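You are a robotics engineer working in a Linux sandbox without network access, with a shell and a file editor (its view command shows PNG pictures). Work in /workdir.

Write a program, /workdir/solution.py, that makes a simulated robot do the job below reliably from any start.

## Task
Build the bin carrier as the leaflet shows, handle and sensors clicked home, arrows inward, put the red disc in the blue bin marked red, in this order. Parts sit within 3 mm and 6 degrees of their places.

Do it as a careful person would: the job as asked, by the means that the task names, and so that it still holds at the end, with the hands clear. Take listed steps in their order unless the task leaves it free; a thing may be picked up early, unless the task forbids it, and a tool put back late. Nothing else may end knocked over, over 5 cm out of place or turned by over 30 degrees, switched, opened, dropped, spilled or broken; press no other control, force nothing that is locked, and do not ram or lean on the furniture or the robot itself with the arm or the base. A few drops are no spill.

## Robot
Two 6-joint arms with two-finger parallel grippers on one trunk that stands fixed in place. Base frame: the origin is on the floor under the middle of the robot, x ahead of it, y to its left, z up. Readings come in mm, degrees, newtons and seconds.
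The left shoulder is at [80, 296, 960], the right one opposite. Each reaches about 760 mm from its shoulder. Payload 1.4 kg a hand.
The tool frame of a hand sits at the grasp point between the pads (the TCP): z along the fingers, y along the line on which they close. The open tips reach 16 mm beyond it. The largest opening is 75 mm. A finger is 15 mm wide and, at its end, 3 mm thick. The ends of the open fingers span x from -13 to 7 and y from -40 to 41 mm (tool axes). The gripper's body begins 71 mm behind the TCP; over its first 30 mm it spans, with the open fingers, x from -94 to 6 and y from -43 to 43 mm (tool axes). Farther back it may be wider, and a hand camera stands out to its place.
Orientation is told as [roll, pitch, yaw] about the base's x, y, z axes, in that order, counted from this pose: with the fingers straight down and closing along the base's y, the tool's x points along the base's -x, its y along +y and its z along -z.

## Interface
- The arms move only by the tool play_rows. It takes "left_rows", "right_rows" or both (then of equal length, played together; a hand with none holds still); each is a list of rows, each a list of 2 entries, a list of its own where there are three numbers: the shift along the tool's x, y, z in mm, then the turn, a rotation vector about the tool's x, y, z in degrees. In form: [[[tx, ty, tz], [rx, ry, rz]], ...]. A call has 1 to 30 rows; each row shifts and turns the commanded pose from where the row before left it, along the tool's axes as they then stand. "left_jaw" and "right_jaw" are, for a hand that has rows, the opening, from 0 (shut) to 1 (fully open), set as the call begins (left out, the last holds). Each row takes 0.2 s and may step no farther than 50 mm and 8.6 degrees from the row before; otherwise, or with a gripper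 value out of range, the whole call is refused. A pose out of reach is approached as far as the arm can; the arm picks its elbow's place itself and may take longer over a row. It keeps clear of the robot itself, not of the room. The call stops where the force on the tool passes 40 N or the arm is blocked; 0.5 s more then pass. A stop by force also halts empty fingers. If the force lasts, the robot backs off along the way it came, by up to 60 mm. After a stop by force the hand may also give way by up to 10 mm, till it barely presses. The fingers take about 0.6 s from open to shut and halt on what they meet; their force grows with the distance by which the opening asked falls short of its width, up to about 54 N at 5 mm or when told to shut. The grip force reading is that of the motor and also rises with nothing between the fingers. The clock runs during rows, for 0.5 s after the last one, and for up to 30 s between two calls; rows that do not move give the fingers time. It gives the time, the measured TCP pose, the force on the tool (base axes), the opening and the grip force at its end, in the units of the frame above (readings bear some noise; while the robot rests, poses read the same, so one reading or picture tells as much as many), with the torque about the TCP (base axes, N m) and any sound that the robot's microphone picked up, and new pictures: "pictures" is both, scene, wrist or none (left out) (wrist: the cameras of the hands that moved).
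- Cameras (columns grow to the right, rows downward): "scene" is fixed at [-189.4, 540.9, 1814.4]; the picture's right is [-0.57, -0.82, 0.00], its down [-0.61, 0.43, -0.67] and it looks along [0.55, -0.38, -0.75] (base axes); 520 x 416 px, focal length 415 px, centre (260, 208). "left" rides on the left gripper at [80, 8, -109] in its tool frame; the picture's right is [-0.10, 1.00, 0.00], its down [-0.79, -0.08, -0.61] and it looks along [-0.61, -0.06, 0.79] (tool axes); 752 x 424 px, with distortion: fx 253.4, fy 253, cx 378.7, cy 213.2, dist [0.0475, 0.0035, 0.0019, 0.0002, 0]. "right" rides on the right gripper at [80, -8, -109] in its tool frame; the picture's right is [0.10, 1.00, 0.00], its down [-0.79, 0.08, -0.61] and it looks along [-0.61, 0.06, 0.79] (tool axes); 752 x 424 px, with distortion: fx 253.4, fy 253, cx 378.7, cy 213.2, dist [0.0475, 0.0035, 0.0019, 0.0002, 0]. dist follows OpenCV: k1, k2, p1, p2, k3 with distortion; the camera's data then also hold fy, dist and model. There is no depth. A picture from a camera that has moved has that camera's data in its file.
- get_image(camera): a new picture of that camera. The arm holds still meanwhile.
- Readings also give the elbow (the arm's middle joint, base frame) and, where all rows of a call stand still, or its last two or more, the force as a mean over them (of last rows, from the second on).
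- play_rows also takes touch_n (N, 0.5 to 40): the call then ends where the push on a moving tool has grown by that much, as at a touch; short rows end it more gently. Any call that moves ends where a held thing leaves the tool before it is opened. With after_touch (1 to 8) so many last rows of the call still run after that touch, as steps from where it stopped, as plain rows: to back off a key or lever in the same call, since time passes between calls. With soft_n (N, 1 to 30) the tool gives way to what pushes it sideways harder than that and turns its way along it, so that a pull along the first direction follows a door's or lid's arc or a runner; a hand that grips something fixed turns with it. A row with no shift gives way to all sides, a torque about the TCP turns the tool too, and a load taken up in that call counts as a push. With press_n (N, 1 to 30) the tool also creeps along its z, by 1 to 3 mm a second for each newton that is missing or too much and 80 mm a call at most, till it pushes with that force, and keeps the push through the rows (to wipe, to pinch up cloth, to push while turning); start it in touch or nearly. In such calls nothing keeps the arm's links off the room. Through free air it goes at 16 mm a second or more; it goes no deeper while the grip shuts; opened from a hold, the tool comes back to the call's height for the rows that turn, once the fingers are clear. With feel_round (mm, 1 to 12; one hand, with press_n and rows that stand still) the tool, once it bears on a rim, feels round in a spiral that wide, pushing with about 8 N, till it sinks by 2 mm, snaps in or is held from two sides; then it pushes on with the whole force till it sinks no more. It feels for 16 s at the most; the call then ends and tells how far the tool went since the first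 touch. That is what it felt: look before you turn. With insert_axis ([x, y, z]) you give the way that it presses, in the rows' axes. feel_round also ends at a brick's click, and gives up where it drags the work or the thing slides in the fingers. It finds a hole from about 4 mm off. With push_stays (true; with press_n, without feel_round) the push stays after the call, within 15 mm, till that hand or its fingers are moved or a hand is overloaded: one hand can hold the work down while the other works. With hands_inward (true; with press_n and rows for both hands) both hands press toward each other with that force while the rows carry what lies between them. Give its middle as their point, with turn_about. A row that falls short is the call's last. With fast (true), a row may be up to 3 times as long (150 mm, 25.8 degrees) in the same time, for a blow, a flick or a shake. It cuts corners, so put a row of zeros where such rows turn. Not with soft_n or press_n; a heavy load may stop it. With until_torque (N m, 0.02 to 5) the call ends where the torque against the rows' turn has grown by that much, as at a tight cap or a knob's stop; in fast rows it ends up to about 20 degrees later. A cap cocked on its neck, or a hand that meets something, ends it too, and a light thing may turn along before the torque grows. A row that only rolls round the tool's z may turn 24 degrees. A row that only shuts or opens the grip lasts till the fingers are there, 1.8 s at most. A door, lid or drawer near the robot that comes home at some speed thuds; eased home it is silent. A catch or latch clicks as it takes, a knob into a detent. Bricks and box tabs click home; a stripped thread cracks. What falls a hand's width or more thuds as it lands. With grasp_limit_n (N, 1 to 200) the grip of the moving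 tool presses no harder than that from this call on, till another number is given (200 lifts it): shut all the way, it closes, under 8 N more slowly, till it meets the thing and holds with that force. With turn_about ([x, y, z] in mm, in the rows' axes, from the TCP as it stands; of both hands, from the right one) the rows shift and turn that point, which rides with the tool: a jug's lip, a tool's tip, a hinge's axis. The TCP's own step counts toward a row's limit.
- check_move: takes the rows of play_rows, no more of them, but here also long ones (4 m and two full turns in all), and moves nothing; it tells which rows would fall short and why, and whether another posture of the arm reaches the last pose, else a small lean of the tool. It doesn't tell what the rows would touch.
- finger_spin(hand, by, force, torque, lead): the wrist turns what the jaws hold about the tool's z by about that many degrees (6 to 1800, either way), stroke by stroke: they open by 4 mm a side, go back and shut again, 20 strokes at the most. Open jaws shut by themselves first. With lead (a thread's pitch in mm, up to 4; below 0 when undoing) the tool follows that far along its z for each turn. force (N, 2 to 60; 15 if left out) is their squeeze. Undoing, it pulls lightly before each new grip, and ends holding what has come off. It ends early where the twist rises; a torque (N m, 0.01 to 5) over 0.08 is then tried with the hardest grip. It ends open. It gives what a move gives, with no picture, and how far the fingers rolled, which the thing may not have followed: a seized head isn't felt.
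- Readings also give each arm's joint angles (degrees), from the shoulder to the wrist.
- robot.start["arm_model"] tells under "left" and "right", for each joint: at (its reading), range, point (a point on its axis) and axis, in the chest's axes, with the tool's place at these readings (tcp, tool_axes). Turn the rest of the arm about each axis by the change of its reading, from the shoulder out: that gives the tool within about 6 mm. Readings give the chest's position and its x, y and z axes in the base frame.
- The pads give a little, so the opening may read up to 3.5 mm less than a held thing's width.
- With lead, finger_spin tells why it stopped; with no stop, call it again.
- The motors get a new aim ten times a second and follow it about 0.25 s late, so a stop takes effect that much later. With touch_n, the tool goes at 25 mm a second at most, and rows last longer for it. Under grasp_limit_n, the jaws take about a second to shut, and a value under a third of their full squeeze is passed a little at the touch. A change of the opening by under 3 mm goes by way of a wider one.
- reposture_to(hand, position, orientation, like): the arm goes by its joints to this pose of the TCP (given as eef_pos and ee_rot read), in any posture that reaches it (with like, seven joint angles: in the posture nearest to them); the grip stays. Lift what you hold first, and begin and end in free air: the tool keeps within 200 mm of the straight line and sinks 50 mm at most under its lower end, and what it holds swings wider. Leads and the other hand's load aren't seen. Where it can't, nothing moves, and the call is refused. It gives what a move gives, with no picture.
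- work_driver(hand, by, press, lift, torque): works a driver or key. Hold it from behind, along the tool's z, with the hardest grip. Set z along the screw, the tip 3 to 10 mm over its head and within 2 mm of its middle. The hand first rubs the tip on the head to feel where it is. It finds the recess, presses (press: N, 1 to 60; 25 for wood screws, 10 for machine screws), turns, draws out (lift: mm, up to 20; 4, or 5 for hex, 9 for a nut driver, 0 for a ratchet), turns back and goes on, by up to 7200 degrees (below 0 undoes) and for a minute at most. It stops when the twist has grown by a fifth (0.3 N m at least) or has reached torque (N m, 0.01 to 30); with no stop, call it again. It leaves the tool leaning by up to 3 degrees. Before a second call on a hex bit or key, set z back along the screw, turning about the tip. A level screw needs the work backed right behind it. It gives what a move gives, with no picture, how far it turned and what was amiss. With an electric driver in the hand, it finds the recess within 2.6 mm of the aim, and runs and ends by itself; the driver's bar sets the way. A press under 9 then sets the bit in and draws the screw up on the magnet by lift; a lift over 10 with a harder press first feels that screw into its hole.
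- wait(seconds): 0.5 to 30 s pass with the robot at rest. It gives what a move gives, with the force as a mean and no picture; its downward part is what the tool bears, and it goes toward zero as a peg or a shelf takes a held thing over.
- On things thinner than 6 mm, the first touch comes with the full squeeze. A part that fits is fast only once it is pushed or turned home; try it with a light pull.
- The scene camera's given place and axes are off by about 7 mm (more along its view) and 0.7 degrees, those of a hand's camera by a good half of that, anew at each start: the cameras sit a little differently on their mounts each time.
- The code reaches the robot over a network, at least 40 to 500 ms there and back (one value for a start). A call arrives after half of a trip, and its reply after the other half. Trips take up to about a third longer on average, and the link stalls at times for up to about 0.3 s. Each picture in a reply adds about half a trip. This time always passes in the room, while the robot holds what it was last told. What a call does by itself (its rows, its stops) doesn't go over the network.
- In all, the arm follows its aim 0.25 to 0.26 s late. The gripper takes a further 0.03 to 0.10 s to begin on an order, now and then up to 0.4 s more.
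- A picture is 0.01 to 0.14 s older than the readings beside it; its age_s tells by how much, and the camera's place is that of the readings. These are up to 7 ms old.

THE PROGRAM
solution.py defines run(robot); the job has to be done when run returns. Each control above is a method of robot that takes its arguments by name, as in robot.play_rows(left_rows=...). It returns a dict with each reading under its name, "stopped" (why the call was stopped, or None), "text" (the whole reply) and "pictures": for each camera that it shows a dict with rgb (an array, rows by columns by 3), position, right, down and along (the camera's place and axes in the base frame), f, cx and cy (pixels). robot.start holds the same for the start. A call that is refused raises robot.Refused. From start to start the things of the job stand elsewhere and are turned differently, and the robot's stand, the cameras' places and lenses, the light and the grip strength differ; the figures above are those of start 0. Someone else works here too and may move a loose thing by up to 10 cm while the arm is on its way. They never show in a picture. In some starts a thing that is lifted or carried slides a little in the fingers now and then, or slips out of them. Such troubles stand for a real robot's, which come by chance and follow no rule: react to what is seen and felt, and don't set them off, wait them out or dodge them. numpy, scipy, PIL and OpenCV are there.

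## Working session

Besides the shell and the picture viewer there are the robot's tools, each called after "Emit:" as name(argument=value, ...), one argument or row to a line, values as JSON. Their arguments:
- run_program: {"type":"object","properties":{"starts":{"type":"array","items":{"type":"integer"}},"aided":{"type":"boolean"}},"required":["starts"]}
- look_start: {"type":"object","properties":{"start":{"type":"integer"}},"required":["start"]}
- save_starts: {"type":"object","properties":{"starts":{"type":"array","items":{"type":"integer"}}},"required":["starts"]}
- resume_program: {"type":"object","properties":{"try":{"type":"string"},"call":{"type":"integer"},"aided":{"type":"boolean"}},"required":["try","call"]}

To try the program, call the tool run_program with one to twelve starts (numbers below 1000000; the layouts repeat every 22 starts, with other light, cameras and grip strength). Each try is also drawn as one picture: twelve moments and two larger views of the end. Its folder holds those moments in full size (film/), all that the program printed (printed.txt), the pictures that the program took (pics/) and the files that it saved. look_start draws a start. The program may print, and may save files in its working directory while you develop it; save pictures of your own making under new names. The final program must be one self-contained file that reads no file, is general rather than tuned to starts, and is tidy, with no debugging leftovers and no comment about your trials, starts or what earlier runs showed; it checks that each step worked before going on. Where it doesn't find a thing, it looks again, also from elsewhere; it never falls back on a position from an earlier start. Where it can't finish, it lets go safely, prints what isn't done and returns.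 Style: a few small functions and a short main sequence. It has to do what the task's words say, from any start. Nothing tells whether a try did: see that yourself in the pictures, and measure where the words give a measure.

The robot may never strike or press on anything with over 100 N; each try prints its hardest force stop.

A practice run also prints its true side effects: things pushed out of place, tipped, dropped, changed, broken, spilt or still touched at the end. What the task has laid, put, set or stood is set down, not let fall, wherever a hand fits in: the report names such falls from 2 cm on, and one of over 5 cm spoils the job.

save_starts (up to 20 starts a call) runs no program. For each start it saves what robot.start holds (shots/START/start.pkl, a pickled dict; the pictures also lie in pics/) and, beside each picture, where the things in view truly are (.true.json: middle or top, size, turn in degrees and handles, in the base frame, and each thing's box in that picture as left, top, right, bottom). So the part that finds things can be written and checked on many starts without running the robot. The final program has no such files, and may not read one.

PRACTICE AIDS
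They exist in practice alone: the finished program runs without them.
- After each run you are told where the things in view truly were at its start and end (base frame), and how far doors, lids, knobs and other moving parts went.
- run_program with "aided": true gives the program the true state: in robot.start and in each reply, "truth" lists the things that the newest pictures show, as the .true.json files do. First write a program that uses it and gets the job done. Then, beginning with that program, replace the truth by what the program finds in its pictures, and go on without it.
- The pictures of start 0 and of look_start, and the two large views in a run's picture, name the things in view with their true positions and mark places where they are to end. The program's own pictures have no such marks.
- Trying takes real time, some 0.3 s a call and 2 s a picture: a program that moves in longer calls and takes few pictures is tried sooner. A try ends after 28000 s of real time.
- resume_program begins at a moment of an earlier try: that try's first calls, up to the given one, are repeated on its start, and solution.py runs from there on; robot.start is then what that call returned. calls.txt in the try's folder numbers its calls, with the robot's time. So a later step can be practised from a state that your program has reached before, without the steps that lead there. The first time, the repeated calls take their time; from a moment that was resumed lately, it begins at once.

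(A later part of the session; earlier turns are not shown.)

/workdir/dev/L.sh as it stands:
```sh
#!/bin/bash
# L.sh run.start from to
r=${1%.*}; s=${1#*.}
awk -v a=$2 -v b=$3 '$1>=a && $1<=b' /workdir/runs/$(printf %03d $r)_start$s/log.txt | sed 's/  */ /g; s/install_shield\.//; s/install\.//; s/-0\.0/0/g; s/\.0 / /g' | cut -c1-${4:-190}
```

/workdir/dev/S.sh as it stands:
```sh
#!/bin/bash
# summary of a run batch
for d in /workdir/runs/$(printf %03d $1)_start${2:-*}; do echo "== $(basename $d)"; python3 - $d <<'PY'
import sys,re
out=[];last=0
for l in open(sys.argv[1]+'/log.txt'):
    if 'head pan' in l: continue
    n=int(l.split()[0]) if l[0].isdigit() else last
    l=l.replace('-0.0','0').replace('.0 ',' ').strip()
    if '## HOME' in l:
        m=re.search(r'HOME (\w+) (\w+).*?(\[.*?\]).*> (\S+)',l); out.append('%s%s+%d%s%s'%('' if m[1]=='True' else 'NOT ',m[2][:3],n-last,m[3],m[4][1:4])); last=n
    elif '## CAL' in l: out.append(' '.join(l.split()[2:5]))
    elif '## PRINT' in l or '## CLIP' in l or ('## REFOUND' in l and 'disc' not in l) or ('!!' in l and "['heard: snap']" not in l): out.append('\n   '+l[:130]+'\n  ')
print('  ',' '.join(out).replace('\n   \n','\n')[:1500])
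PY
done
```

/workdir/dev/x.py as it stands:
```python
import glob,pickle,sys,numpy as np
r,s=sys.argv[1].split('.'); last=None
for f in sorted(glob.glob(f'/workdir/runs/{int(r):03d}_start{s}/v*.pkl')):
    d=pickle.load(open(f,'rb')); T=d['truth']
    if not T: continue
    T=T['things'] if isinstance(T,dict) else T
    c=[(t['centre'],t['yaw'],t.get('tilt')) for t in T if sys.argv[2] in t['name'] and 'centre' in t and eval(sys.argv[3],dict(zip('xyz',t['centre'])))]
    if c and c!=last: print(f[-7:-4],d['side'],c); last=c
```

```bash
cd /workdir; dev/S.sh 26 | grep -v 'CLIP lift_shield' | sed -E 's/\[[-0-9. ]+\]\.[0-9]+//g' | cut -c1-300 | head -70
```

```text
== 026_start71
   CAL 4.4 54 
   73 !! stopped in row 1 (right hand): the held thing left the tool; the commanded pose is now the measured one ['stopped in row 1 (
   73 ## PRINT Trying again: stopped in row 1 (right hand): the held thing left the tool; the commanded pose is now the measured one
   78 ## REFOUND guide <394.9 -301.5 856.5 0.3 0 -1.1> 0.91/170
   gui+122 gui+25 gui+22 gui+22 shi+66 sen+28 sen+21 sen+36 han+29 gre+34 whi+33 red+33 dis+24 gre+3 whi+2 red+2
== 026_start76
   CAL 5 54 gui+107 gui+25 gui+24 gui+24 
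   shi+63 sen+28 sen+22 sen+22 han+24 gre+38 whi+33 red+30 dis+26 gre+3 whi+2 red+2
== 026_start79
   CAL 4.6 54 gui+103 gui+24 gui+24 gui+26 
   shi+66 sen+27 sen+27 sen+26 han+28 gre+36 whi+32 red+35 dis+26 gre+3 whi+2 red+2
== 026_start80
   CAL 4 54 gui+103 gui+23 gui+24 gui+22 
   178 ## REFOUND white bin <475.5 437.6 857.1 0 -0.8 3.4> 0.89/279
   178 ## PRINT Trying again: the white bin has been moved
   180 ## REFOUND shield <564.9 433.8 855.2 0 0 3.6> 0.70/97
   shi+84 sen+28 sen+28 sen+22 han+23 gre+34 whi+32 
   426 ## PRINT Trying again: the red bin is not where it was
   428 ## REFOUND red bin <421.9 572.8 858.2 0.8 -0.5 1.2> 0.97/200
   red+38 dis+25 gre+3 whi+2 red+2
== 026_start81
   CAL 3.5 54 gui+108 gui+22 gui+25 gui+24 shi+63 sen+30 
   301 !! stopped in row 4 (right hand): the force on the tool passed its limit at 40 N (the readings are from after the stop); the c
   sen+34 sen+24 han+26 
   379 ## CLIP insert.engage.dab l green bin -8.7 [53.8 62.7 13.1 89.5 113.3 51.0] [-3.4 4.6 -1.1 0.6 0.4 0]
   380 ## CLIP insert.engage.dab l green bin -10.3 [53.7 62.7 11.5 92.5 112.3 51.0] [-6.8 9.1 -2.9 1 0.7 0]
   380 ## CLIP insert.engage.dab l green bin -8.5 [53.7 63.5 13.3 89.8 112.3 51.0] [-2.7 3.6 -0.6 0.4 0.3 0]
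   381 ## CLIP insert.engage.dab l green bin -11.1 [53.7 62.6 10.7 94.3 111.7 50.9] [-5.3 7.2 -3.3 0.2 0.2 0]
   381 ## CLIP insert.engage.dab l green bin -9.3 [53.7 63.5 12.5 91.6 111.7 50.9] [-5.4 7.3 -1.7 1 0.7 0]
   382 ## CLIP insert.engage.dab l green bin -11.8 [53.8 62.6 10 95.7 111.4 50.8] [-4.3 5.9 -3.6 -0.3 -0.2 0.0]
   382 ## CLIP insert.engage.dab l green bin -10 [53.8 63.5 11.9 93 111.4 50.8] [-4.4 6 -2 0.4 0.3 0]
   383 ## CLIP insert.engage.dab l green bin -12.5 [53.9 62.6 9.3 97.1 111.2 50.8] [-3.3 4.6 -4 -0.9 -0.6 0.0]
   383 ## CLIP insert.engage.dab l green bin -10.6 [53.9 63.5 11.2 94.4 111.2 50.8] [-3.4 4.7 -2.4 -0.2 -0.1 0.0]
   384 ## CLIP insert.engage.dab l green bin -13.1 [54 62.6 8.7 98.4 111 50.8] [-2.4 3.3 -4.4 -1.4 -1 0.0]
   384 ## CLIP insert.engage.dab l green b
== 026_start82
   CAL 4.7 54 gui+112 gui+24 gui+24 gui+23 
   shi+64 sen+29 sen+39 sen+70 han+36 gre+33 whi+30 red+28 dis+28 gre+2 whi+2 red+2
== 026_start83
   CAL 4.9 54 
   95 !! stopped in row 1 (left hand): the held thing left the tool; the commanded pose is now the measured one ['stopped in row 1 (l
   95 ## PRINT Trying again: stopped in row 1 (left hand): the held thing left the tool; the commanded pose is now the measured one
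   101 ## REFOUND guide <401.7 -6.1 861.3 1 0.2 -0.2> 0.89/158
   gui+124 gui+29 gui+23 
   179 ## PRINT Trying again: the guide is not where it was
   184 ## REFOUND guide <400.1 -349.9 856.5 1.6 0.1 -2.8> 0.90/169
   gui+32 shi+57 sen+28 sen+31 sen+28 han+28 gre+30 whi+31 red+28 dis+28 gre+3 whi+2 red+2
== 026_start96
   CAL 3.8 54 gui+102 gui+23 gui+21 gui+22 shi+83 
   270 !! stopped in row 9 (right hand): the force on the tool passed its limit at 40 N (the readings are from after the stop); the c
   sen+24 sen+26 sen+26 han+25 gre+33 whi+31 red+29 dis+23 gre+3 whi+2 red+2
```

```bash
cd /workdir && grep '## CAL' runs/026_start81/log.txt | cut -c1-200; dev/L.sh 26.81 355 384 190 | grep -v CLIP | cut -c1-190; python3 dev/x.py 26.81 'carrier bin' 'y<380' | head -8
```

```text
20 ## CAL 3.5 54 [467.6 -20.0 4.3 -0.1 -0.1 -0.1 -1.8 0.6 -0.2 -2.1 0.6 0.9 -0.2 0.0 -0.0 -0.9 -0.4 -0.7 2.1 -0.6 1.6]
355 is_home.travel r <342.7 -15.6 974.8 -0.1 -9.9 0.6> w 27 F [-2.3 -1 -1.4]
356 look r local [-4.1 2.7 0.1 -0.3 -0.1 -0.1] pl:0.95/1244 ha:0.87/108 G:0.69/176 W:0.26/19 sh:0.72/106
356 ## HOME True handle [-0.3 0.1 -0.2] <-90.7 0.1 -0.2 0 0 0.3> 0.87/108
356 ## PLAN t=589 cpu=52 3 left green bin [<-10 47.5 70 0 -30 0.0> 10] <440.8 274.8 857.1 0 0 2.1> <403.8 -141.6 862.1 -0.1 0 -0.5>
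357 carry.park.travel r <270.7 -329.6 1000.1 -0.8 -9.8 0.0> w 27 F [0.9 -0.2 0.6]
358 pick.approach.jaw l <267.6 331.9 1000 0.3 -9.8 0.3> w 25.7 F [0.2 0.8 -0.1]
359 pick.approach.travel l <425 324.9 967.4 0.2 -29.8 2.3> w 25.7 F [0.1 0.1 -0.1]
360 look l local [-2 1.8 -0.1 -0.4 0.3 -0.3] pl:0.89/139 R:0.66/52 G:0.80/227 W:0.96/185 sh:0.66/56
361 pinch.settle.move l <426.4 325.4 958.2 0.3 -30 2.3> w 25.7 F [0.6 0.3 2.1]
362 pinch.settle.move l <427.1 324.1 957.7 0.2 -30.1 2.2> w 25.7 F [-0.6 -0.2 2.4]
363 pinch.settle.move l <426.3 324.4 928.9 0.2 -30.1 2.2> w 25.7 F [-1.5 -0.3 1.8]
364 pinch.settle.move l <426.7 324.2 925.9 0.1 -29.9 2.2> w 25.7 F [-0.6 0.1 0.1]
365 pinch.settle.move l <426.7 324 925.6 0.1 -29.8 2.2> w 25.7 F [-0.6 -0.3 -0.7]
366 pinch.settle.move l <429 323.8 926.4 0.1 -29.9 2.2> w 25.7 F [-0.8 0.6 -0.9]
367 pick.pinch.jaw l <429.2 323.6 926.5 0 -30 2.2> w 9.3 F [-1.5 0.7 0.8]
368 look l local [-2.5 1.3 0.2 -0.4 0.3 -0.3] pl:0.80/46 R:0.54/24 G:0.77/227 W:0.74/185 sh:0.66/25
369 carry.pick.move l <426.6 324.5 949.7 0.1 -29.8 2.3> w 9.3 F [-2.3 -1.1 -3.1] off [34.4 419.4 17.5 0.1 0.3 2.6]
370 look l local [-2.2 0.1 -0.3 -0.3 0.2 -0.5] pl:0.71/60 R:0.63/43 G:0.77/227 W:0.93/182 sh:0.82/49 off [34.5 417.9 16.9 0.1 0.2 2.4] grip <-10.3 47.1 69.9 0.1 -30.1 0.3>
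371 insert.bring.travel l <373.4 298.7 996.1 0 -30.4 0.1> w 10.2 F [1.1 0.8 -0.1] off [-20 393.1 64.1 0 -0.3 0.3]
372 insert.bring.travel l <374.4 183.9 1005.3 3.9 -32.5 -0.4> w 9.9 F [1.2 2 2.6] off [-15.2 282.7 71.1 3.3 -2.4 1.8]
373 insert.bring.travel l <368.8 44.3 999.4 1.7 -30.9 -0.9> w 8.7 F [0.9 -1.9 1.7] off [-24.1 140.3 66.4 1.4 -0.8 0.1]
374 insert.bring.travel l <370.5 -92.5 998.8 -0.7 -30.5 0.5> w 8.7 F [-1.4 2.3 -1.9] off [-22.7 1 67.4 -0.6 -0.4 0.3]
375 look l local [-2.5 2.1 -1.7 0.4 0.4 -0.3] pl:0.46/311 G:0.09/38 sh:0.51/78 off [-23.1 4 65.5 0.1 -0.2 0.4] grip <-10.3 47.1 69.9 0.1 -30.1 0.3>
376 insert.settle.move l <387.7 -88.7 993.8 -1.9 -31.8 0.2> w 8.7 F [-1.3 0.3 9.6] off [-4.9 3.5 63.5 -1.7 -1.7 -0.7]
377 insert.settle.move l <395.6 -93.8 991.5 -1.8 -33.2 0.5> w 9 F [-1.7 -2.5 16.2] off [5 -1.5 61.4 -1.5 -3.1 -0.3]
378 look l local [-2.5 2.1 -1.7 0.4 0.4 -0.3] pl:0.46/217 G:0.11/36 sh:0.48/68 off [5 -1.4 61 -1.5 -3 -0.3] grip <-10.3 47.1 69.9 0.1 -30.1 0.3>
379 insert.engage.dab l <395.3 -92.1 992.1 -3.8 -34.4 1.5> w 8.7 F [-2.7 0.4 13.5] off [6.3 -1.6 63.8 -3.2 -4.3 -0.3]
380 insert.engage.dab l <399.6 -96.5 991.7 -1.1 -32.9 0.7> w 8.7 F [-2.3 0.4 9.8] off [9.2 -3.3 61 -0.9 -2.8 0.3]
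381 insert.engage.dab l <400.3 -96 991.5 -1.1 -32.1 1.0> w 8.7 F [-2.5 3 6.8] off [9.2 -2.8 60.7 -1 -2 0.6]
382 insert.engage.dab l <399.2 -95.8 990.9 -1.1 -31.8 0.9> w 8.7 F [-3.6 3.3 6.8] off [7.6 -2.6 60 -1 -1.7 0.5]
383 insert.engage.dab l <399.1 -95.8 991.1 -1.3 -31.6 0.9> w 8.7 F [-2.3 1.9 7.3] off [7.2 -2.8 60.3 -1.1 -1.5 0.4]
384 insert.engage.dab l <398.8 -95.7 990.8 -1.3 -31.4 0.9> w 8.7 F [-3.2 3.4 7.1] off [6.7 -2.7 60 -1.1 -1.3 0.4]
023 right [([437.0, 275.0, 895.0], -87.0, 0)]
194 left [([436.0, 275.0, 895.0], -88.0, 0)]
370 left [([434.0, 275.0, 918.0], -88.0, 0)]
375 left [([381.0, -66.0, 930.0], -80.0, 79)]
378 left [([404.0, -66.0, 928.0], -90.0, 84)]
390 left [([408.0, -67.0, 928.0], -90.0, 86)]
402 left [([409.0, -68.0, 928.0], -89.0, 88)]
414 left [([410.0, -67.0, 928.0], -93.0, 90)]
```

```bash
cd /workdir && dev/L.sh 26.82 512 541 180 | cut -c1-180; python3 dev/x.py 26.82 'red disc' 'True' | tail -4
```

```text
512 look l local [-2 1 0.1 -0.1 -0.1 -0.6] pl:0.86/571 R:0.86/181 G:0.75/131 W:0.79/155 sh:0.08/58
512 ## HOME True red bin [1.8 1 0.3] <12.4 125 0.3 0 0 -0.1> 0.86/181
512 ## PLAN t=799 cpu=61 3 right disc [<-3.6 0 16 0 -10 0.0> 39] <386.3 -577.1 888.1 0 0 -16.0> <402.9 115.8 875.9 0 -16.9 89.4>
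513 carry.park.travel l <272 330.5 1002.4 0.5 -10.4 -0.1> w 21.1 F [1.1 0.2 0.1]
514 pick.approach.jaw r <272.4 -327.3 1004.1 -0.2 -10 0.4> w 55 F [-0.5 1 0.2]
515 pick.approach.travel r <386.4 -574.7 962.8 -0.4 -10 -15.8> w 55 F [-4.2 4.9 -2.2]
516 look r local [-3.9 1.7 2.9 -0.2 -0.5 -0.1] di:0.98/68 po:0.88/24
517 pinch.settle.move r <386.6 -574 950 -0.1 -9.8 -15.8> w 55 F [3.1 -2.6 1.5]
518 pinch.settle.move r <384.8 -576 944.6 -0.1 -9.7 -16.0> w 55 F [4.1 -2.4 1.2]
519 pinch.settle.move r <386.3 -575.4 911.8 -0.3 -10.2 -15.9> w 55 F [-0.4 0.5 1.8]
520 pinch.settle.move r <383.7 -575 904.4 -0.1 -9.9 -16.0> w 55 F [4.9 -3.5 1.6]
521 pinch.settle.move r <383.4 -575.4 904 -0.1 -9.8 -15.6> w 55 F [-1 1.1 -1.2]
522 pick.pinch.jaw r <382.9 -575.3 903.8 0.2 -9.8 -15.7> w 38.7 F [-0.3 0.6 -0.8]
523 look r local [-4.3 0.8 2.4 0.1 -1.5 0.1] di:0.98/66 po:0.53/24
524 carry.pick.move r <385.1 -575.1 932.7 0.7 -10.8 -15.6> w 38.7 F [-6.8 5.4 -2.5] off [-14.9 -691.7 41.6 -11.7 15.6 -104.4]
525 look r local [-4.3 0.8 2.4 0.1 -1.5 0.1] di:0.98/66 po:0.48/41 off [-15.2 -692.1 42.9 -12 15.3 -104.7] grip <-2.9 -0.1 14.9 1 -10.8 0.5>
526 carry.lay.travel r <411.7 102.3 1009.9 -5.3 -33.1 91.6> w 38.7 F [0.9 0.3 -1.0] off [10.2 -5.2 121.4 5.4 -5.3 -1.4]
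527 look r local [-3.8 -1.3 -7.8 -0.2 0.4 -0.1] pl:0.73/37 di:0.98/66 R:0.44/112 sh:0.16/28 off [9.1 -8.6 108.3 4.4 -2.5 -1.7] grip <-2.2 -0.1 14.1 0.7 -11.1 0.8>
528 lay.settle.move r <414.1 105.1 986.4 -5.7 -33.7 92.1> w 38.7 F [6.6 5.5 4.3] off [12.4 -3.3 98.4 5.8 -5.1 -1.3]
529 lay.settle.move r <409.8 112.7 937 -1.7 -29.9 90.8> w 38.7 F [-2.4 -2.3 0.5] off [7.4 3.5 48.5 1.9 -1.8 -0.4]
530 lay.settle.move r <406.9 112.9 921.6 -0.4 -28.8 90.4> w 38.7 F [4.9 5.7 2.0] off [4.2 3.5 33 0.8 -0.7 -0.3]
531 lay.settle.move r <403.6 110.2 909 0.6 -27.7 90.1> w 38.7 F [3.5 2.2 0.6] off [0.6 0.6 20.3 -0.4 0.2 0]
532 lay.settle.move r <411.9 107.8 955.1 -5.5 -33.3 92.2> w 38.7 F [-0.3 0.6 -1.0] off [10.2 -0.6 67.1 5.4 -5 -1.0]
533 lay.settle.move r <412.2 112.5 916.6 -2.1 -30.3 90.7> w 38.7 F [-2.6 -2.3 -1.8] off [9.8 3.5 28.2 2.2 -2.1 -0.7]
534 lay.settle.move r <407.4 114.4 898.6 -0.4 -28.8 90.6> w 38.7 F [3.3 2.7 1.6] off [4.7 5 10 0.8 -0.7 -0.1]
535 lay.settle.move r <404.3 110.9 885.6 0.6 -27.8 90.0> w 38.7 F [-4 -4.9 -1.2] off [1.4 1.3 -3.1 -0.3 0.2 -0.1]
536 carry.release.move r <412.7 109.7 954.7 -5.2 -33.1 92.1> w 38.7 F [-6.8 -7 -4.3]
537 carry.release.jaw r <413.9 109.4 955.9 -5.4 -33.3 91.8> w 50.9 F [1.9 2.3 0.8]
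538 carry.release.move r <408.4 68.3 1068.5 -12.3 -38.5 94.9> w 50.9 F [-6.1 -4.6 -5.0]
539 is_home.travel r <343.4 106.1 1045 16.2 -21.2 -5.5> w 50.9 F [1 -0.5 0.8]
540 look r local [-2.4 0.1 -2.6 -0.7 0.4 -0.7] pl:0.80/220 di:0.64/50 R:0.89/266 G:0.70/85 W:0.82/211 sh:0.33/83
540 ## HOME True disc [5.3 -0.2 0.1] <15.9 128.3 14.1 0 -17 89.9> 0.64/50
541 is_home.travel r <338.2 -142.9 1016.2 6 -15 -2.5> w 50.9 F [1 1.2 0.7]
523 right [([394.0, -575.0, 891.0], 89.0, 1)]
525 right [([395.0, -576.0, 921.0], 89.0, 1)]
527 right [([417.0, 105.0, 990.0], -168.0, 23)]
540 right [([421.0, 118.0, 867.0], -165.0, 0)]
```

```bash
cd /workdir && wc -l src/* && cat src/60_arm*
```

```text
   80 src/10_base.py
  116 src/20_shape.py
   75 src/30_models.py
   70 src/35_parts.py
  139 src/40_vision.py
   43 src/45_search.py
   39 src/50_kin.py
  138 src/60_arm.py
  104 src/70_bench.py
  140 src/72_find.py
  370 src/80_work.py
 1314 total
# ---------------------------------------------------------------- arms

STILL = [[0, 0, 0], [0, 0, 0]]


class Arm:
    """One arm. `read` and `aim` are poses as the motors know them; `pose` is where the hand truly is."""

    def __init__(self, robot, side):
        self.robot, self.side, self.sign = robot, side, 1 if side == "right" else -1
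        self.errors, self.local = np.zeros(9), np.zeros((2, 3))
        self.held, self.grip, self.taken, self.heard = None, None, None, ""
        self.note(robot.start)
        self.aim = self.read
        self.mount = self.find_mount(robot.start["pictures"][side])

    def note(self, reply):
        self.read = frame(*reply[self.side + "_eef_pos"], *reply[self.side + "_ee_rot"]) @ tool(0, 0, 0)
        self.width = reply[self.side + "_gripper_width"]
        self.heard += "".join(text for text in reply["text"].splitlines() if text.startswith("heard"))
        if reply.get("stopped"):
            self.aim = self.read
        if self.held:
            self.held.pose = self.pose @ inv(self.grip)

    def hold(self, part, grip):
        self.held, self.grip, part.pose = part, grip, self.pose @ inv(grip)

    def is_empty(self):
        return self.width < 1.5

    def find_mount(self, picture):
        """Where the camera truly sits on the hand, from how it sees the fingers."""
        told = np.eye(4)
        told[:3] = np.transpose([picture[key] for key in ("right", "down", "along", "position")])
        told[:3, :3] = Rotation.from_matrix(told[:3, :3]).as_matrix()
        view = View(picture, np.eye(4), inv(self.read) @ told, [])
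        hand = hand_body(self.width).at(np.eye(4), (6, 6, 6, .3, .3, .3))
        hand.solids = hand.solids[1:]
        fit([view], [hand], reach=24)
        return inv(hand.pose) @ view.mount

    def corrected(self, read, errors):
        """The true pose for a reading, given six offsets of the joints and a shift."""
        return nudged(forward(self.sign, joints_for(self.sign, read) + errors[:6]), errors[6:])

    @property
    def pose(self):
        return nudged(self.corrected(self.read, self.errors), *self.local)

    @property
    def limits(self):
        """The joints' ranges in the motors' angles: an offset brings one of the true stops nearer."""
        return LIMITS - 1.5 * np.c_[np.minimum(self.errors[:6], 0), np.maximum(self.errors[:6], 0)]

    def joints(self, pose):
        """The motors' angles that truly bring the hand to a pose."""
        return joints_for(self.sign, nudged(pose, -self.errors[6:] - self.local[0], -self.local[1])) - self.errors[:6]

    def clipped(self, joints):
        """Angles brought within their limits; the shoulder and the wrist make up for the elbow."""
        bend = np.clip(self.limits[2, 0] - joints[2], 0, 8)
        return np.clip(joints - (0, bend / 2, 0, bend / 2, 0, 0), *self.limits.T)

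    def margin(self, pose):
        """By how many degrees the joints stay within their limits at a pose."""
        return ((self.joints(pose)[:, None] - self.limits) * (1, -1)).min()

    def reaching(self, pose, grip=np.eye(4)):
        """The hand's pose for a grip on a thing, tipped toward the shoulder as far as the reach needs."""
        axis = unit(np.cross(pose[:3, 3] - (60, -300 * self.sign, 0), (0, 0, 1)))
        hands = (nudged(pose, turn=axis * tilt) @ grip for tilt in range(50))
        return next((hand for hand in hands if self.margin(hand) > 0), pose @ grip)

    def bodies(self, pose):
        """The hand, and what it holds, at a pose."""
        return [hand_body(round(self.width)).at(pose)] + ([self.held.at(pose @ inv(self.grip))] if self.held else [])

    def aim_for(self, pose, push=(0, 0, 0)):
        """The aim that keeps the springy arm at a pose while it bears its load and pushes with a force."""
        joints, wrench = self.clipped(self.joints(pose)), np.r_[push, 0.0, 0, 0]
        if self.held:
            lever = apply(pose @ inv(self.grip), self.held.middle) - pose[:3, 3]
            wrench += self.held.weight * np.r_[0, 0, 1, np.radians(np.cross(lever, (0, 0, 1)))]
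        joints += np.degrees(wrench @ joint_effects(self.sign, joints)) / SPRINGS
        return forward(self.sign, np.clip(joints, *self.limits.T))

    def rows_through(self, aims, step):
        rows = []
        for aim in aims:
            for pose in line(self.aim, aim, step):
                rows.append([(self.aim[:3, :3].T @ change).tolist() for change in gap(self.aim, pose)])
                self.aim = pose
        return rows

    def play(self, aims, step=30, **options):
        rows = self.rows_through(aims, step)
        for first in range(0, len(rows), 30):
            reply = self.robot.play_rows(**{self.side + "_rows": rows[first:first + 30]}, **options)
            self.note(reply)
            if reply["stopped"] and "heard: snap" not in reply["text"]:
                raise Trouble(reply["stopped"])
        return reply

    def move(self, pose, step=30, push=(0, 0, 0)):
        self.play([self.aim_for(pose, push)], step)

    def settle(self, pose, within=1.3, tries=5):
        """Moves to a pose, and makes up for the joints' friction."""
        aim, points = pose, apply(inv(self.grip), self.held.base) if self.held else [(0, 0, 10)]
        for count in range(tries):
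            aim = nudged(aim, *np.multiply(gap(self.pose, pose), 0.7 if count else 0))
            self.move(aim, 15)
            misses = (apply(self.pose, points) - apply(pose, points)) * (1, 1, 0.5)
            if norm(misses, axis=1).max() < within * (1 + count / 6):
                break
        return aim

    def jaw(self, width, **options):
        self.play([self.aim] * 2, **{self.side + "_jaw": width / 75}, **options)

    def view(self):
        """A picture from the hand, taken after a moment of rest."""
        picture = self.play([self.aim], pictures="wrist")["pictures"][self.side]
        return View(picture, self.corrected(self.read, self.errors), self.mount, hand_body(self.width).solids[1:])


def play_together(aims):
    """Moves both arms to their aims at the same time."""
    rows = {arm.side + "_rows": arm.rows_through([aim], 12) for arm, aim in aims.items()}
    robot, count = next(iter(aims)).robot, max(map(len, rows.values()))
    reply = robot.play_rows(**{key: some + [STILL] * (count - len(some)) for key, some in rows.items()})
    for arm in aims:
        arm.note(reply)
    if reply["stopped"]:
        raise Trouble(reply["stopped"])
```

```bash
cd /workdir && cat src/70_bench* src/72_find*
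```

```text
# ---------------------------------------------------------------- keeping track of the bench

RESTING, LEVEL = (2, 2, .3, .05, .05, 1.5), (8, 8, 2, .5, .5, 6)
HELD, ASKEW = (1.5, 1.5, 1.5, 3, 3, 3), (4, 4, 4, 5, 5, 5)
SLIDES = list(itertools.product((0, 12, -12, 24, -24, 36, -36), (0, 8, 16)))


class Bench:
    """The two arms, and all things found so far."""

    def __init__(self, robot):
        self.robot, self.parts, self.plate = robot, [], None
        self.arms = self.right, self.left = Arm(robot, "right"), Arm(robot, "left")

    def other(self, arm):
        return self.left if arm is self.right else self.right

    def all(self, kind):
        """The parts of a kind that aren't mounted yet, the nearest to the plate first."""
        parts = [part for part in self.parts if part.name == kind.name]
        return sorted(parts, key=lambda part: norm(part.centre() - self.plate.centre()))

    def bins(self):
        return [part for kind in BINS.values() for part in self.all(kind)]

    def resting(self, but=None):
        return [part for part in self.parts if part not in (but, self.right.held, self.left.held)]

    def obstacles(self, arm):
        return self.resting() + self.other(arm).bodies(self.other(arm).pose)

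    def mount(self, part):
        """From now on the part counts as a piece of the plate."""
        place = inv(self.plate.pose) @ part.pose
        self.plate.shape(self.plate.solids + [solid.at(place) for solid in part.solids])
        self.parts.remove(part)

    def look(self, arm):
        """Takes a picture, and brings the hand's pose, the things in view and the grip up to date."""
        view, parts = arm.view(), self.resting()
        told, view.doubt = view.pose, (3, 3, 3, 1, 1, 1)
        bodies = self.obstacles(arm) + arm.bodies(view.pose)[1:]
        for reach in (18, 6):
            trials = [copy.copy(part) for part in parts]
            fit([view], trials, [body for body in bodies if body not in parts], reach)
            for part, trial in zip(parts, trials):
                part.seen, part.missed, part.support = trial.seen, trial.missed, trial.support
                if part.is_sure() and reach == 6:
                    part.pose = trial.pose
            parts = [part for part in parts if part.is_sure()]
        if parts:
            arm.local = np.array(gap(told, view.pose))
        view.pose, view.doubt = arm.pose, FIXED
        if arm.held:
            arm.hold(arm.held, self.seen_grip(arm, view) if arm.held.sign else arm.grip)
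        return view

    def seen_grip(self, arm, view):
        """How the held part sits in the fingers; it may have slid down and turned between the pads."""
        trials = []
        for turn, drop in SLIDES:
            trials.append(arm.held.at(raised(view.pose @ frame(pitch=turn) @ inv(arm.grip), -drop), HELD))
            fit([view], trials[-1:], self.obstacles(arm))
            if trials[0].support > 0.7:
                break
        best = max(trials, key=Body.score)
        arm.held.seen, arm.held.support = best.seen, best.support
        return inv(best.pose) @ view.pose if best.is_sure() else arm.grip

    def room(self, arm, poses):
        """The least distance that the hand and its load keep from everything else along some poses."""
        return min((min(clearance(bodies, self.obstacles(arm)), *(body.bottom() - DECK for body in bodies))
                    for bodies in map(arm.bodies, poses)), default=30)

    def route(self, arm, goal, height, slant):
        """Poses up to a height, across, and down to a goal, and how much room they lack."""
        legs = []
        for pose in (arm.pose, goal):
            top = nudged(pose, np.multiply((-slant, 0, 1), max(height - pose[2, 3], 0)))
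            legs.append([arm.reaching(pose) for pose in line(pose, top, 25)])
        start, end = (arm.clipped(arm.joints(leg[-1])) for leg in legs)
        across = [nudged(arm.corrected(forward(arm.sign, joints), arm.errors), *arm.local)
                  for joints in np.linspace(start, end, int(np.abs(end - start).max() / 4) + 2)[1:-1]]
        needed = 24 if arm.held and arm.held.weight else 14
        lack = max(needed - self.room(arm, across), 0) + max(7 - self.room(arm, legs[0] + legs[1]), 0)
        return legs[0] + across + legs[1][::-1] + [goal], lack

    def travel(self, arm, goal):
        """Takes the hand to a pose by the lowest way that is clear."""
        best, least = None, np.inf
        for height, slant in itertools.product(np.arange(min(arm.pose[2, 3], goal[2, 3]), 1190, 15), (0, 0.6)):
            way, lack = self.route(arm, goal, height, slant)
            if lack < least - 1:
                best, least = way, lack
            if least <= 1:
                break
        arm.play([arm.aim_for(pose) for pose in best], 40)

    def park(self, arm):
        goal = tool(270, -330 * arm.sign, 1000, 10)
        if norm(gap(arm.pose, goal)[0]) > 30:
            self.travel(arm, goal)


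# ---------------------------------------------------------------- finding things

VIEWPOINTS = [(0, 0, 0), (10, -80, 0), (10, 80, 0), (-50, 0, 0), (-20, -130, 25), (-20, 130, -25), (60, 0, 0),
              (-100, 0, 0)]


def sight_plate(arm):
    """Looks at the plate from several poses; yields each reading, and the true pose over the plate."""
    for x, y, z, lean, yaw in [(420, 150, 975, 10, 0), (400, 40, 960, 12, 0), (400, 110, 950, 8, -35)]:
        arm.move(tool(x, -arm.sign * y, z, lean, -arm.sign * yaw))
        view = arm.view()
        trials = [PLATE.at(pose, (10, 10, 10, 4, 4, 4))
                  for pose in candidates(view, PLATE.sign, frame(495, -10, DECK), 140, range(-20, 21, 2), 4)]
        for trial, reach in itertools.product(trials, (24, 12)):
            fit([view], [trial], reach=reach)
        plate = max(trials, key=Body.score, default=PLATE)
        if plate.is_sure():
            yield arm, arm.read, inv(plate.pose) @ view.pose
    arm.move(tool(270, -200 * arm.sign, 1000, 10))


def calibrate(bench):
    """Finds the plate, and from it how far each arm truly is from its readings."""
    def misfit(values):
        plate, errors = frame(*values[:2], DECK, yaw=values[2]), dict(zip(bench.arms, values[3:].reshape(2, 9)))
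        gaps = [np.concatenate(gap(arm.corrected(read, errors[arm]), plate @ hand)) / (1, 1, 1, .2, .2, .2)
                for arm, read, hand in sights]
        return np.concatenate(gaps + [error / (.5, .5, .5, 3, 3, 3, 8, 8, 8) for error in errors.values()])

    for needed in (5, 4, 2):
        sights = []
        for arm in bench.arms:
            bench.park(bench.other(arm))
            sights += sight_plate(arm)
        result = least_squares(misfit, np.r_[500, np.zeros(20)])
        if len(sights) >= needed and len({sight[0] for sight in sights}) == 2 and result.cost < 600 / needed:
            bench.right.errors, bench.left.errors = result.x[3:].reshape(2, 9)
            bench.plate = PLATE.at(frame(*result.x[:2], DECK, yaw=result.x[2]), RESTING)
            bench.parts.append(bench.plate)
            return
    raise Trouble("the plate was not found")


def dropped(view, body, level):
    """The body moved along the line of sight till it rests on a level."""
    ray = body.centre() - view.eye()[:3, 3]
    return body.at(nudged(body.pose, ray * (level - body.bottom()) / ray[2]), body.doubt)


def is_miscoloured(view, part):
    """Whether a sign that should be white shows another bin's colour."""
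    colour, height, patches = part.sign
    pixel = view.project(apply(part.pose, [[(*patches[0][0].mean(0), height)]]))
    return colour == "white" and any(lookup(colour_map(view, other), pixel) > 0.1 for other in ("red", "green"))


def spot(bench, view, kind, around, doubt):
    """The things of a kind that a picture shows near a point and that aren't known yet, the clearest first."""
    trials, known = [], list(bench.parts)
    turns = range(-90, 90, 6) if kind.radius < 70 else range(-42, 43, 3)
    shapes = [GUIDE, TOPPLED_GUIDE] if kind.name == GUIDE.name and doubt is ASKEW else [kind]
    levels = {kind.level, TRAY} if doubt is LEVEL else {kind.level, BENCH, TRAY, DECK}
    room = min(np.ptp(kind.corners, axis=0).min() / 2 - 4.5, 6)
    for pose in candidates(view, kind.sign, frame(*around, kind.level), 240, turns, 8):
        for shape, turn, level in itertools.product(shapes, {0, 180} - {*kind.twins[1:]}, levels):
            trials.append(dropped(view, shape.at(pose @ frame(yaw=turn), doubt), level))
    for trial in trials:
        for reach, trial.doubt in [(18, LEVEL), (8, doubt)]:
            fit([view], [trial], bench.parts, reach)
    for trial in sorted(filter(Body.is_sure, trials), key=Body.score, reverse=True):
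        centre = trial.centre()
        is_new = all(norm(centre - one.centre()) > 10 and one.distance([centre]) > room for one in known)
        if is_new and centre[0] < 620 and not is_miscoloured(view, trial):
            known.append(trial)
    return known[len(bench.parts):]


def survey(bench, kinds, around, doubt=LEVEL, first=0):
    """Finds a thing for each of the listed kinds, looking at a place from several sides if need be."""
    (x, y), missing = around, list(kinds)
    arm = bench.right if y < 0 else bench.left
    bench.park(bench.other(arm))
    for dx, dy, yaw in np.roll(VIEWPOINTS, -first, axis=0):
        bench.travel(arm, arm.reaching(tool(x + dx, y + dy, 985 + kinds[0].middle[2], 12, yaw)))
        view = bench.look(arm)
        for kind in dict.fromkeys(missing):
            for part in spot(bench, view, kind, around, doubt)[:missing.count(kind)]:
                if doubt is LEVEL:
                    part = kind.at(frame(*part.pose[:2, 3], kind.level, yaw=yaw_of(part.pose)), RESTING)
                bench.parts.append(part)
                missing.remove(kind)
        if not missing:
            return
    raise Trouble("not found: " + ", ".join(kind.name for kind in missing))


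def find_shield(bench):
    """The shield stands in its holders behind the bins, or else in the plate's slots."""
    x, y, _ = np.mean([part.centre() for part in bench.bins()], axis=0)
    for dx, dy, yaw in VIEWPOINTS[:4]:
        bench.travel(bench.left, tool(x + dx, y + dy, 1030, 20, yaw))
        view = bench.look(bench.left)
        poses = [part.pose @ frame(BIN_TO_SHIELD, BIN_PITCH * round((y - part.centre()[1]) / BIN_PITCH))
                 for part in bench.bins()]
        trials = [SHIELD.at(pose, (4, 6, .3, .1, .1, 1)) for pose in poses + [bench.plate.pose @ dict(STEPS)[SHIELD]]]
        for trial, reach in itertools.product(trials, (8, 4)):
            fit([view], [trial], bench.parts, reach)
        shield = max(trials, key=Body.score)
        if shield.score() > 22:
            bench.parts.append(shield.at(shield.pose, RESTING))
            return
    raise Trouble("not found: shield")


def find_again(bench, part, attempt=0):
    """Looks for a part that has been moved, or has fallen, near where it last was."""
    around = np.clip(part.centre()[:2], (330, -600), (480, 600))
    bench.parts.remove(part)
    try:
        if part.sign:
            survey(bench, [part], around, LEVEL if part is bench.plate else ASKEW, attempt)
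        else:
            find_shield(bench)
        vars(part).update(vars(bench.parts.pop()))
    finally:
        bench.parts.append(part)


def take_stock(bench):
    """Raises the hands, and finds the plate and all parts."""
    for arm in bench.arms:
        arm.move(tool(arm.pose[0, 3] - 25, arm.pose[1, 3], 1000, 8))
        arm.jaw(0)
    calibrate(bench)
    survey(bench, [GUIDE] * 4 + [SENSOR] * 3 + [DISC, HANDLE], (410, -470))
    bench.parts.append(DISC_POST.at(bench.all(DISC)[0].pose, RESTING))
    survey(bench, [BINS[colour] for colour in ("red", "green", "white")], (420, 430))
    find_shield(bench)
```

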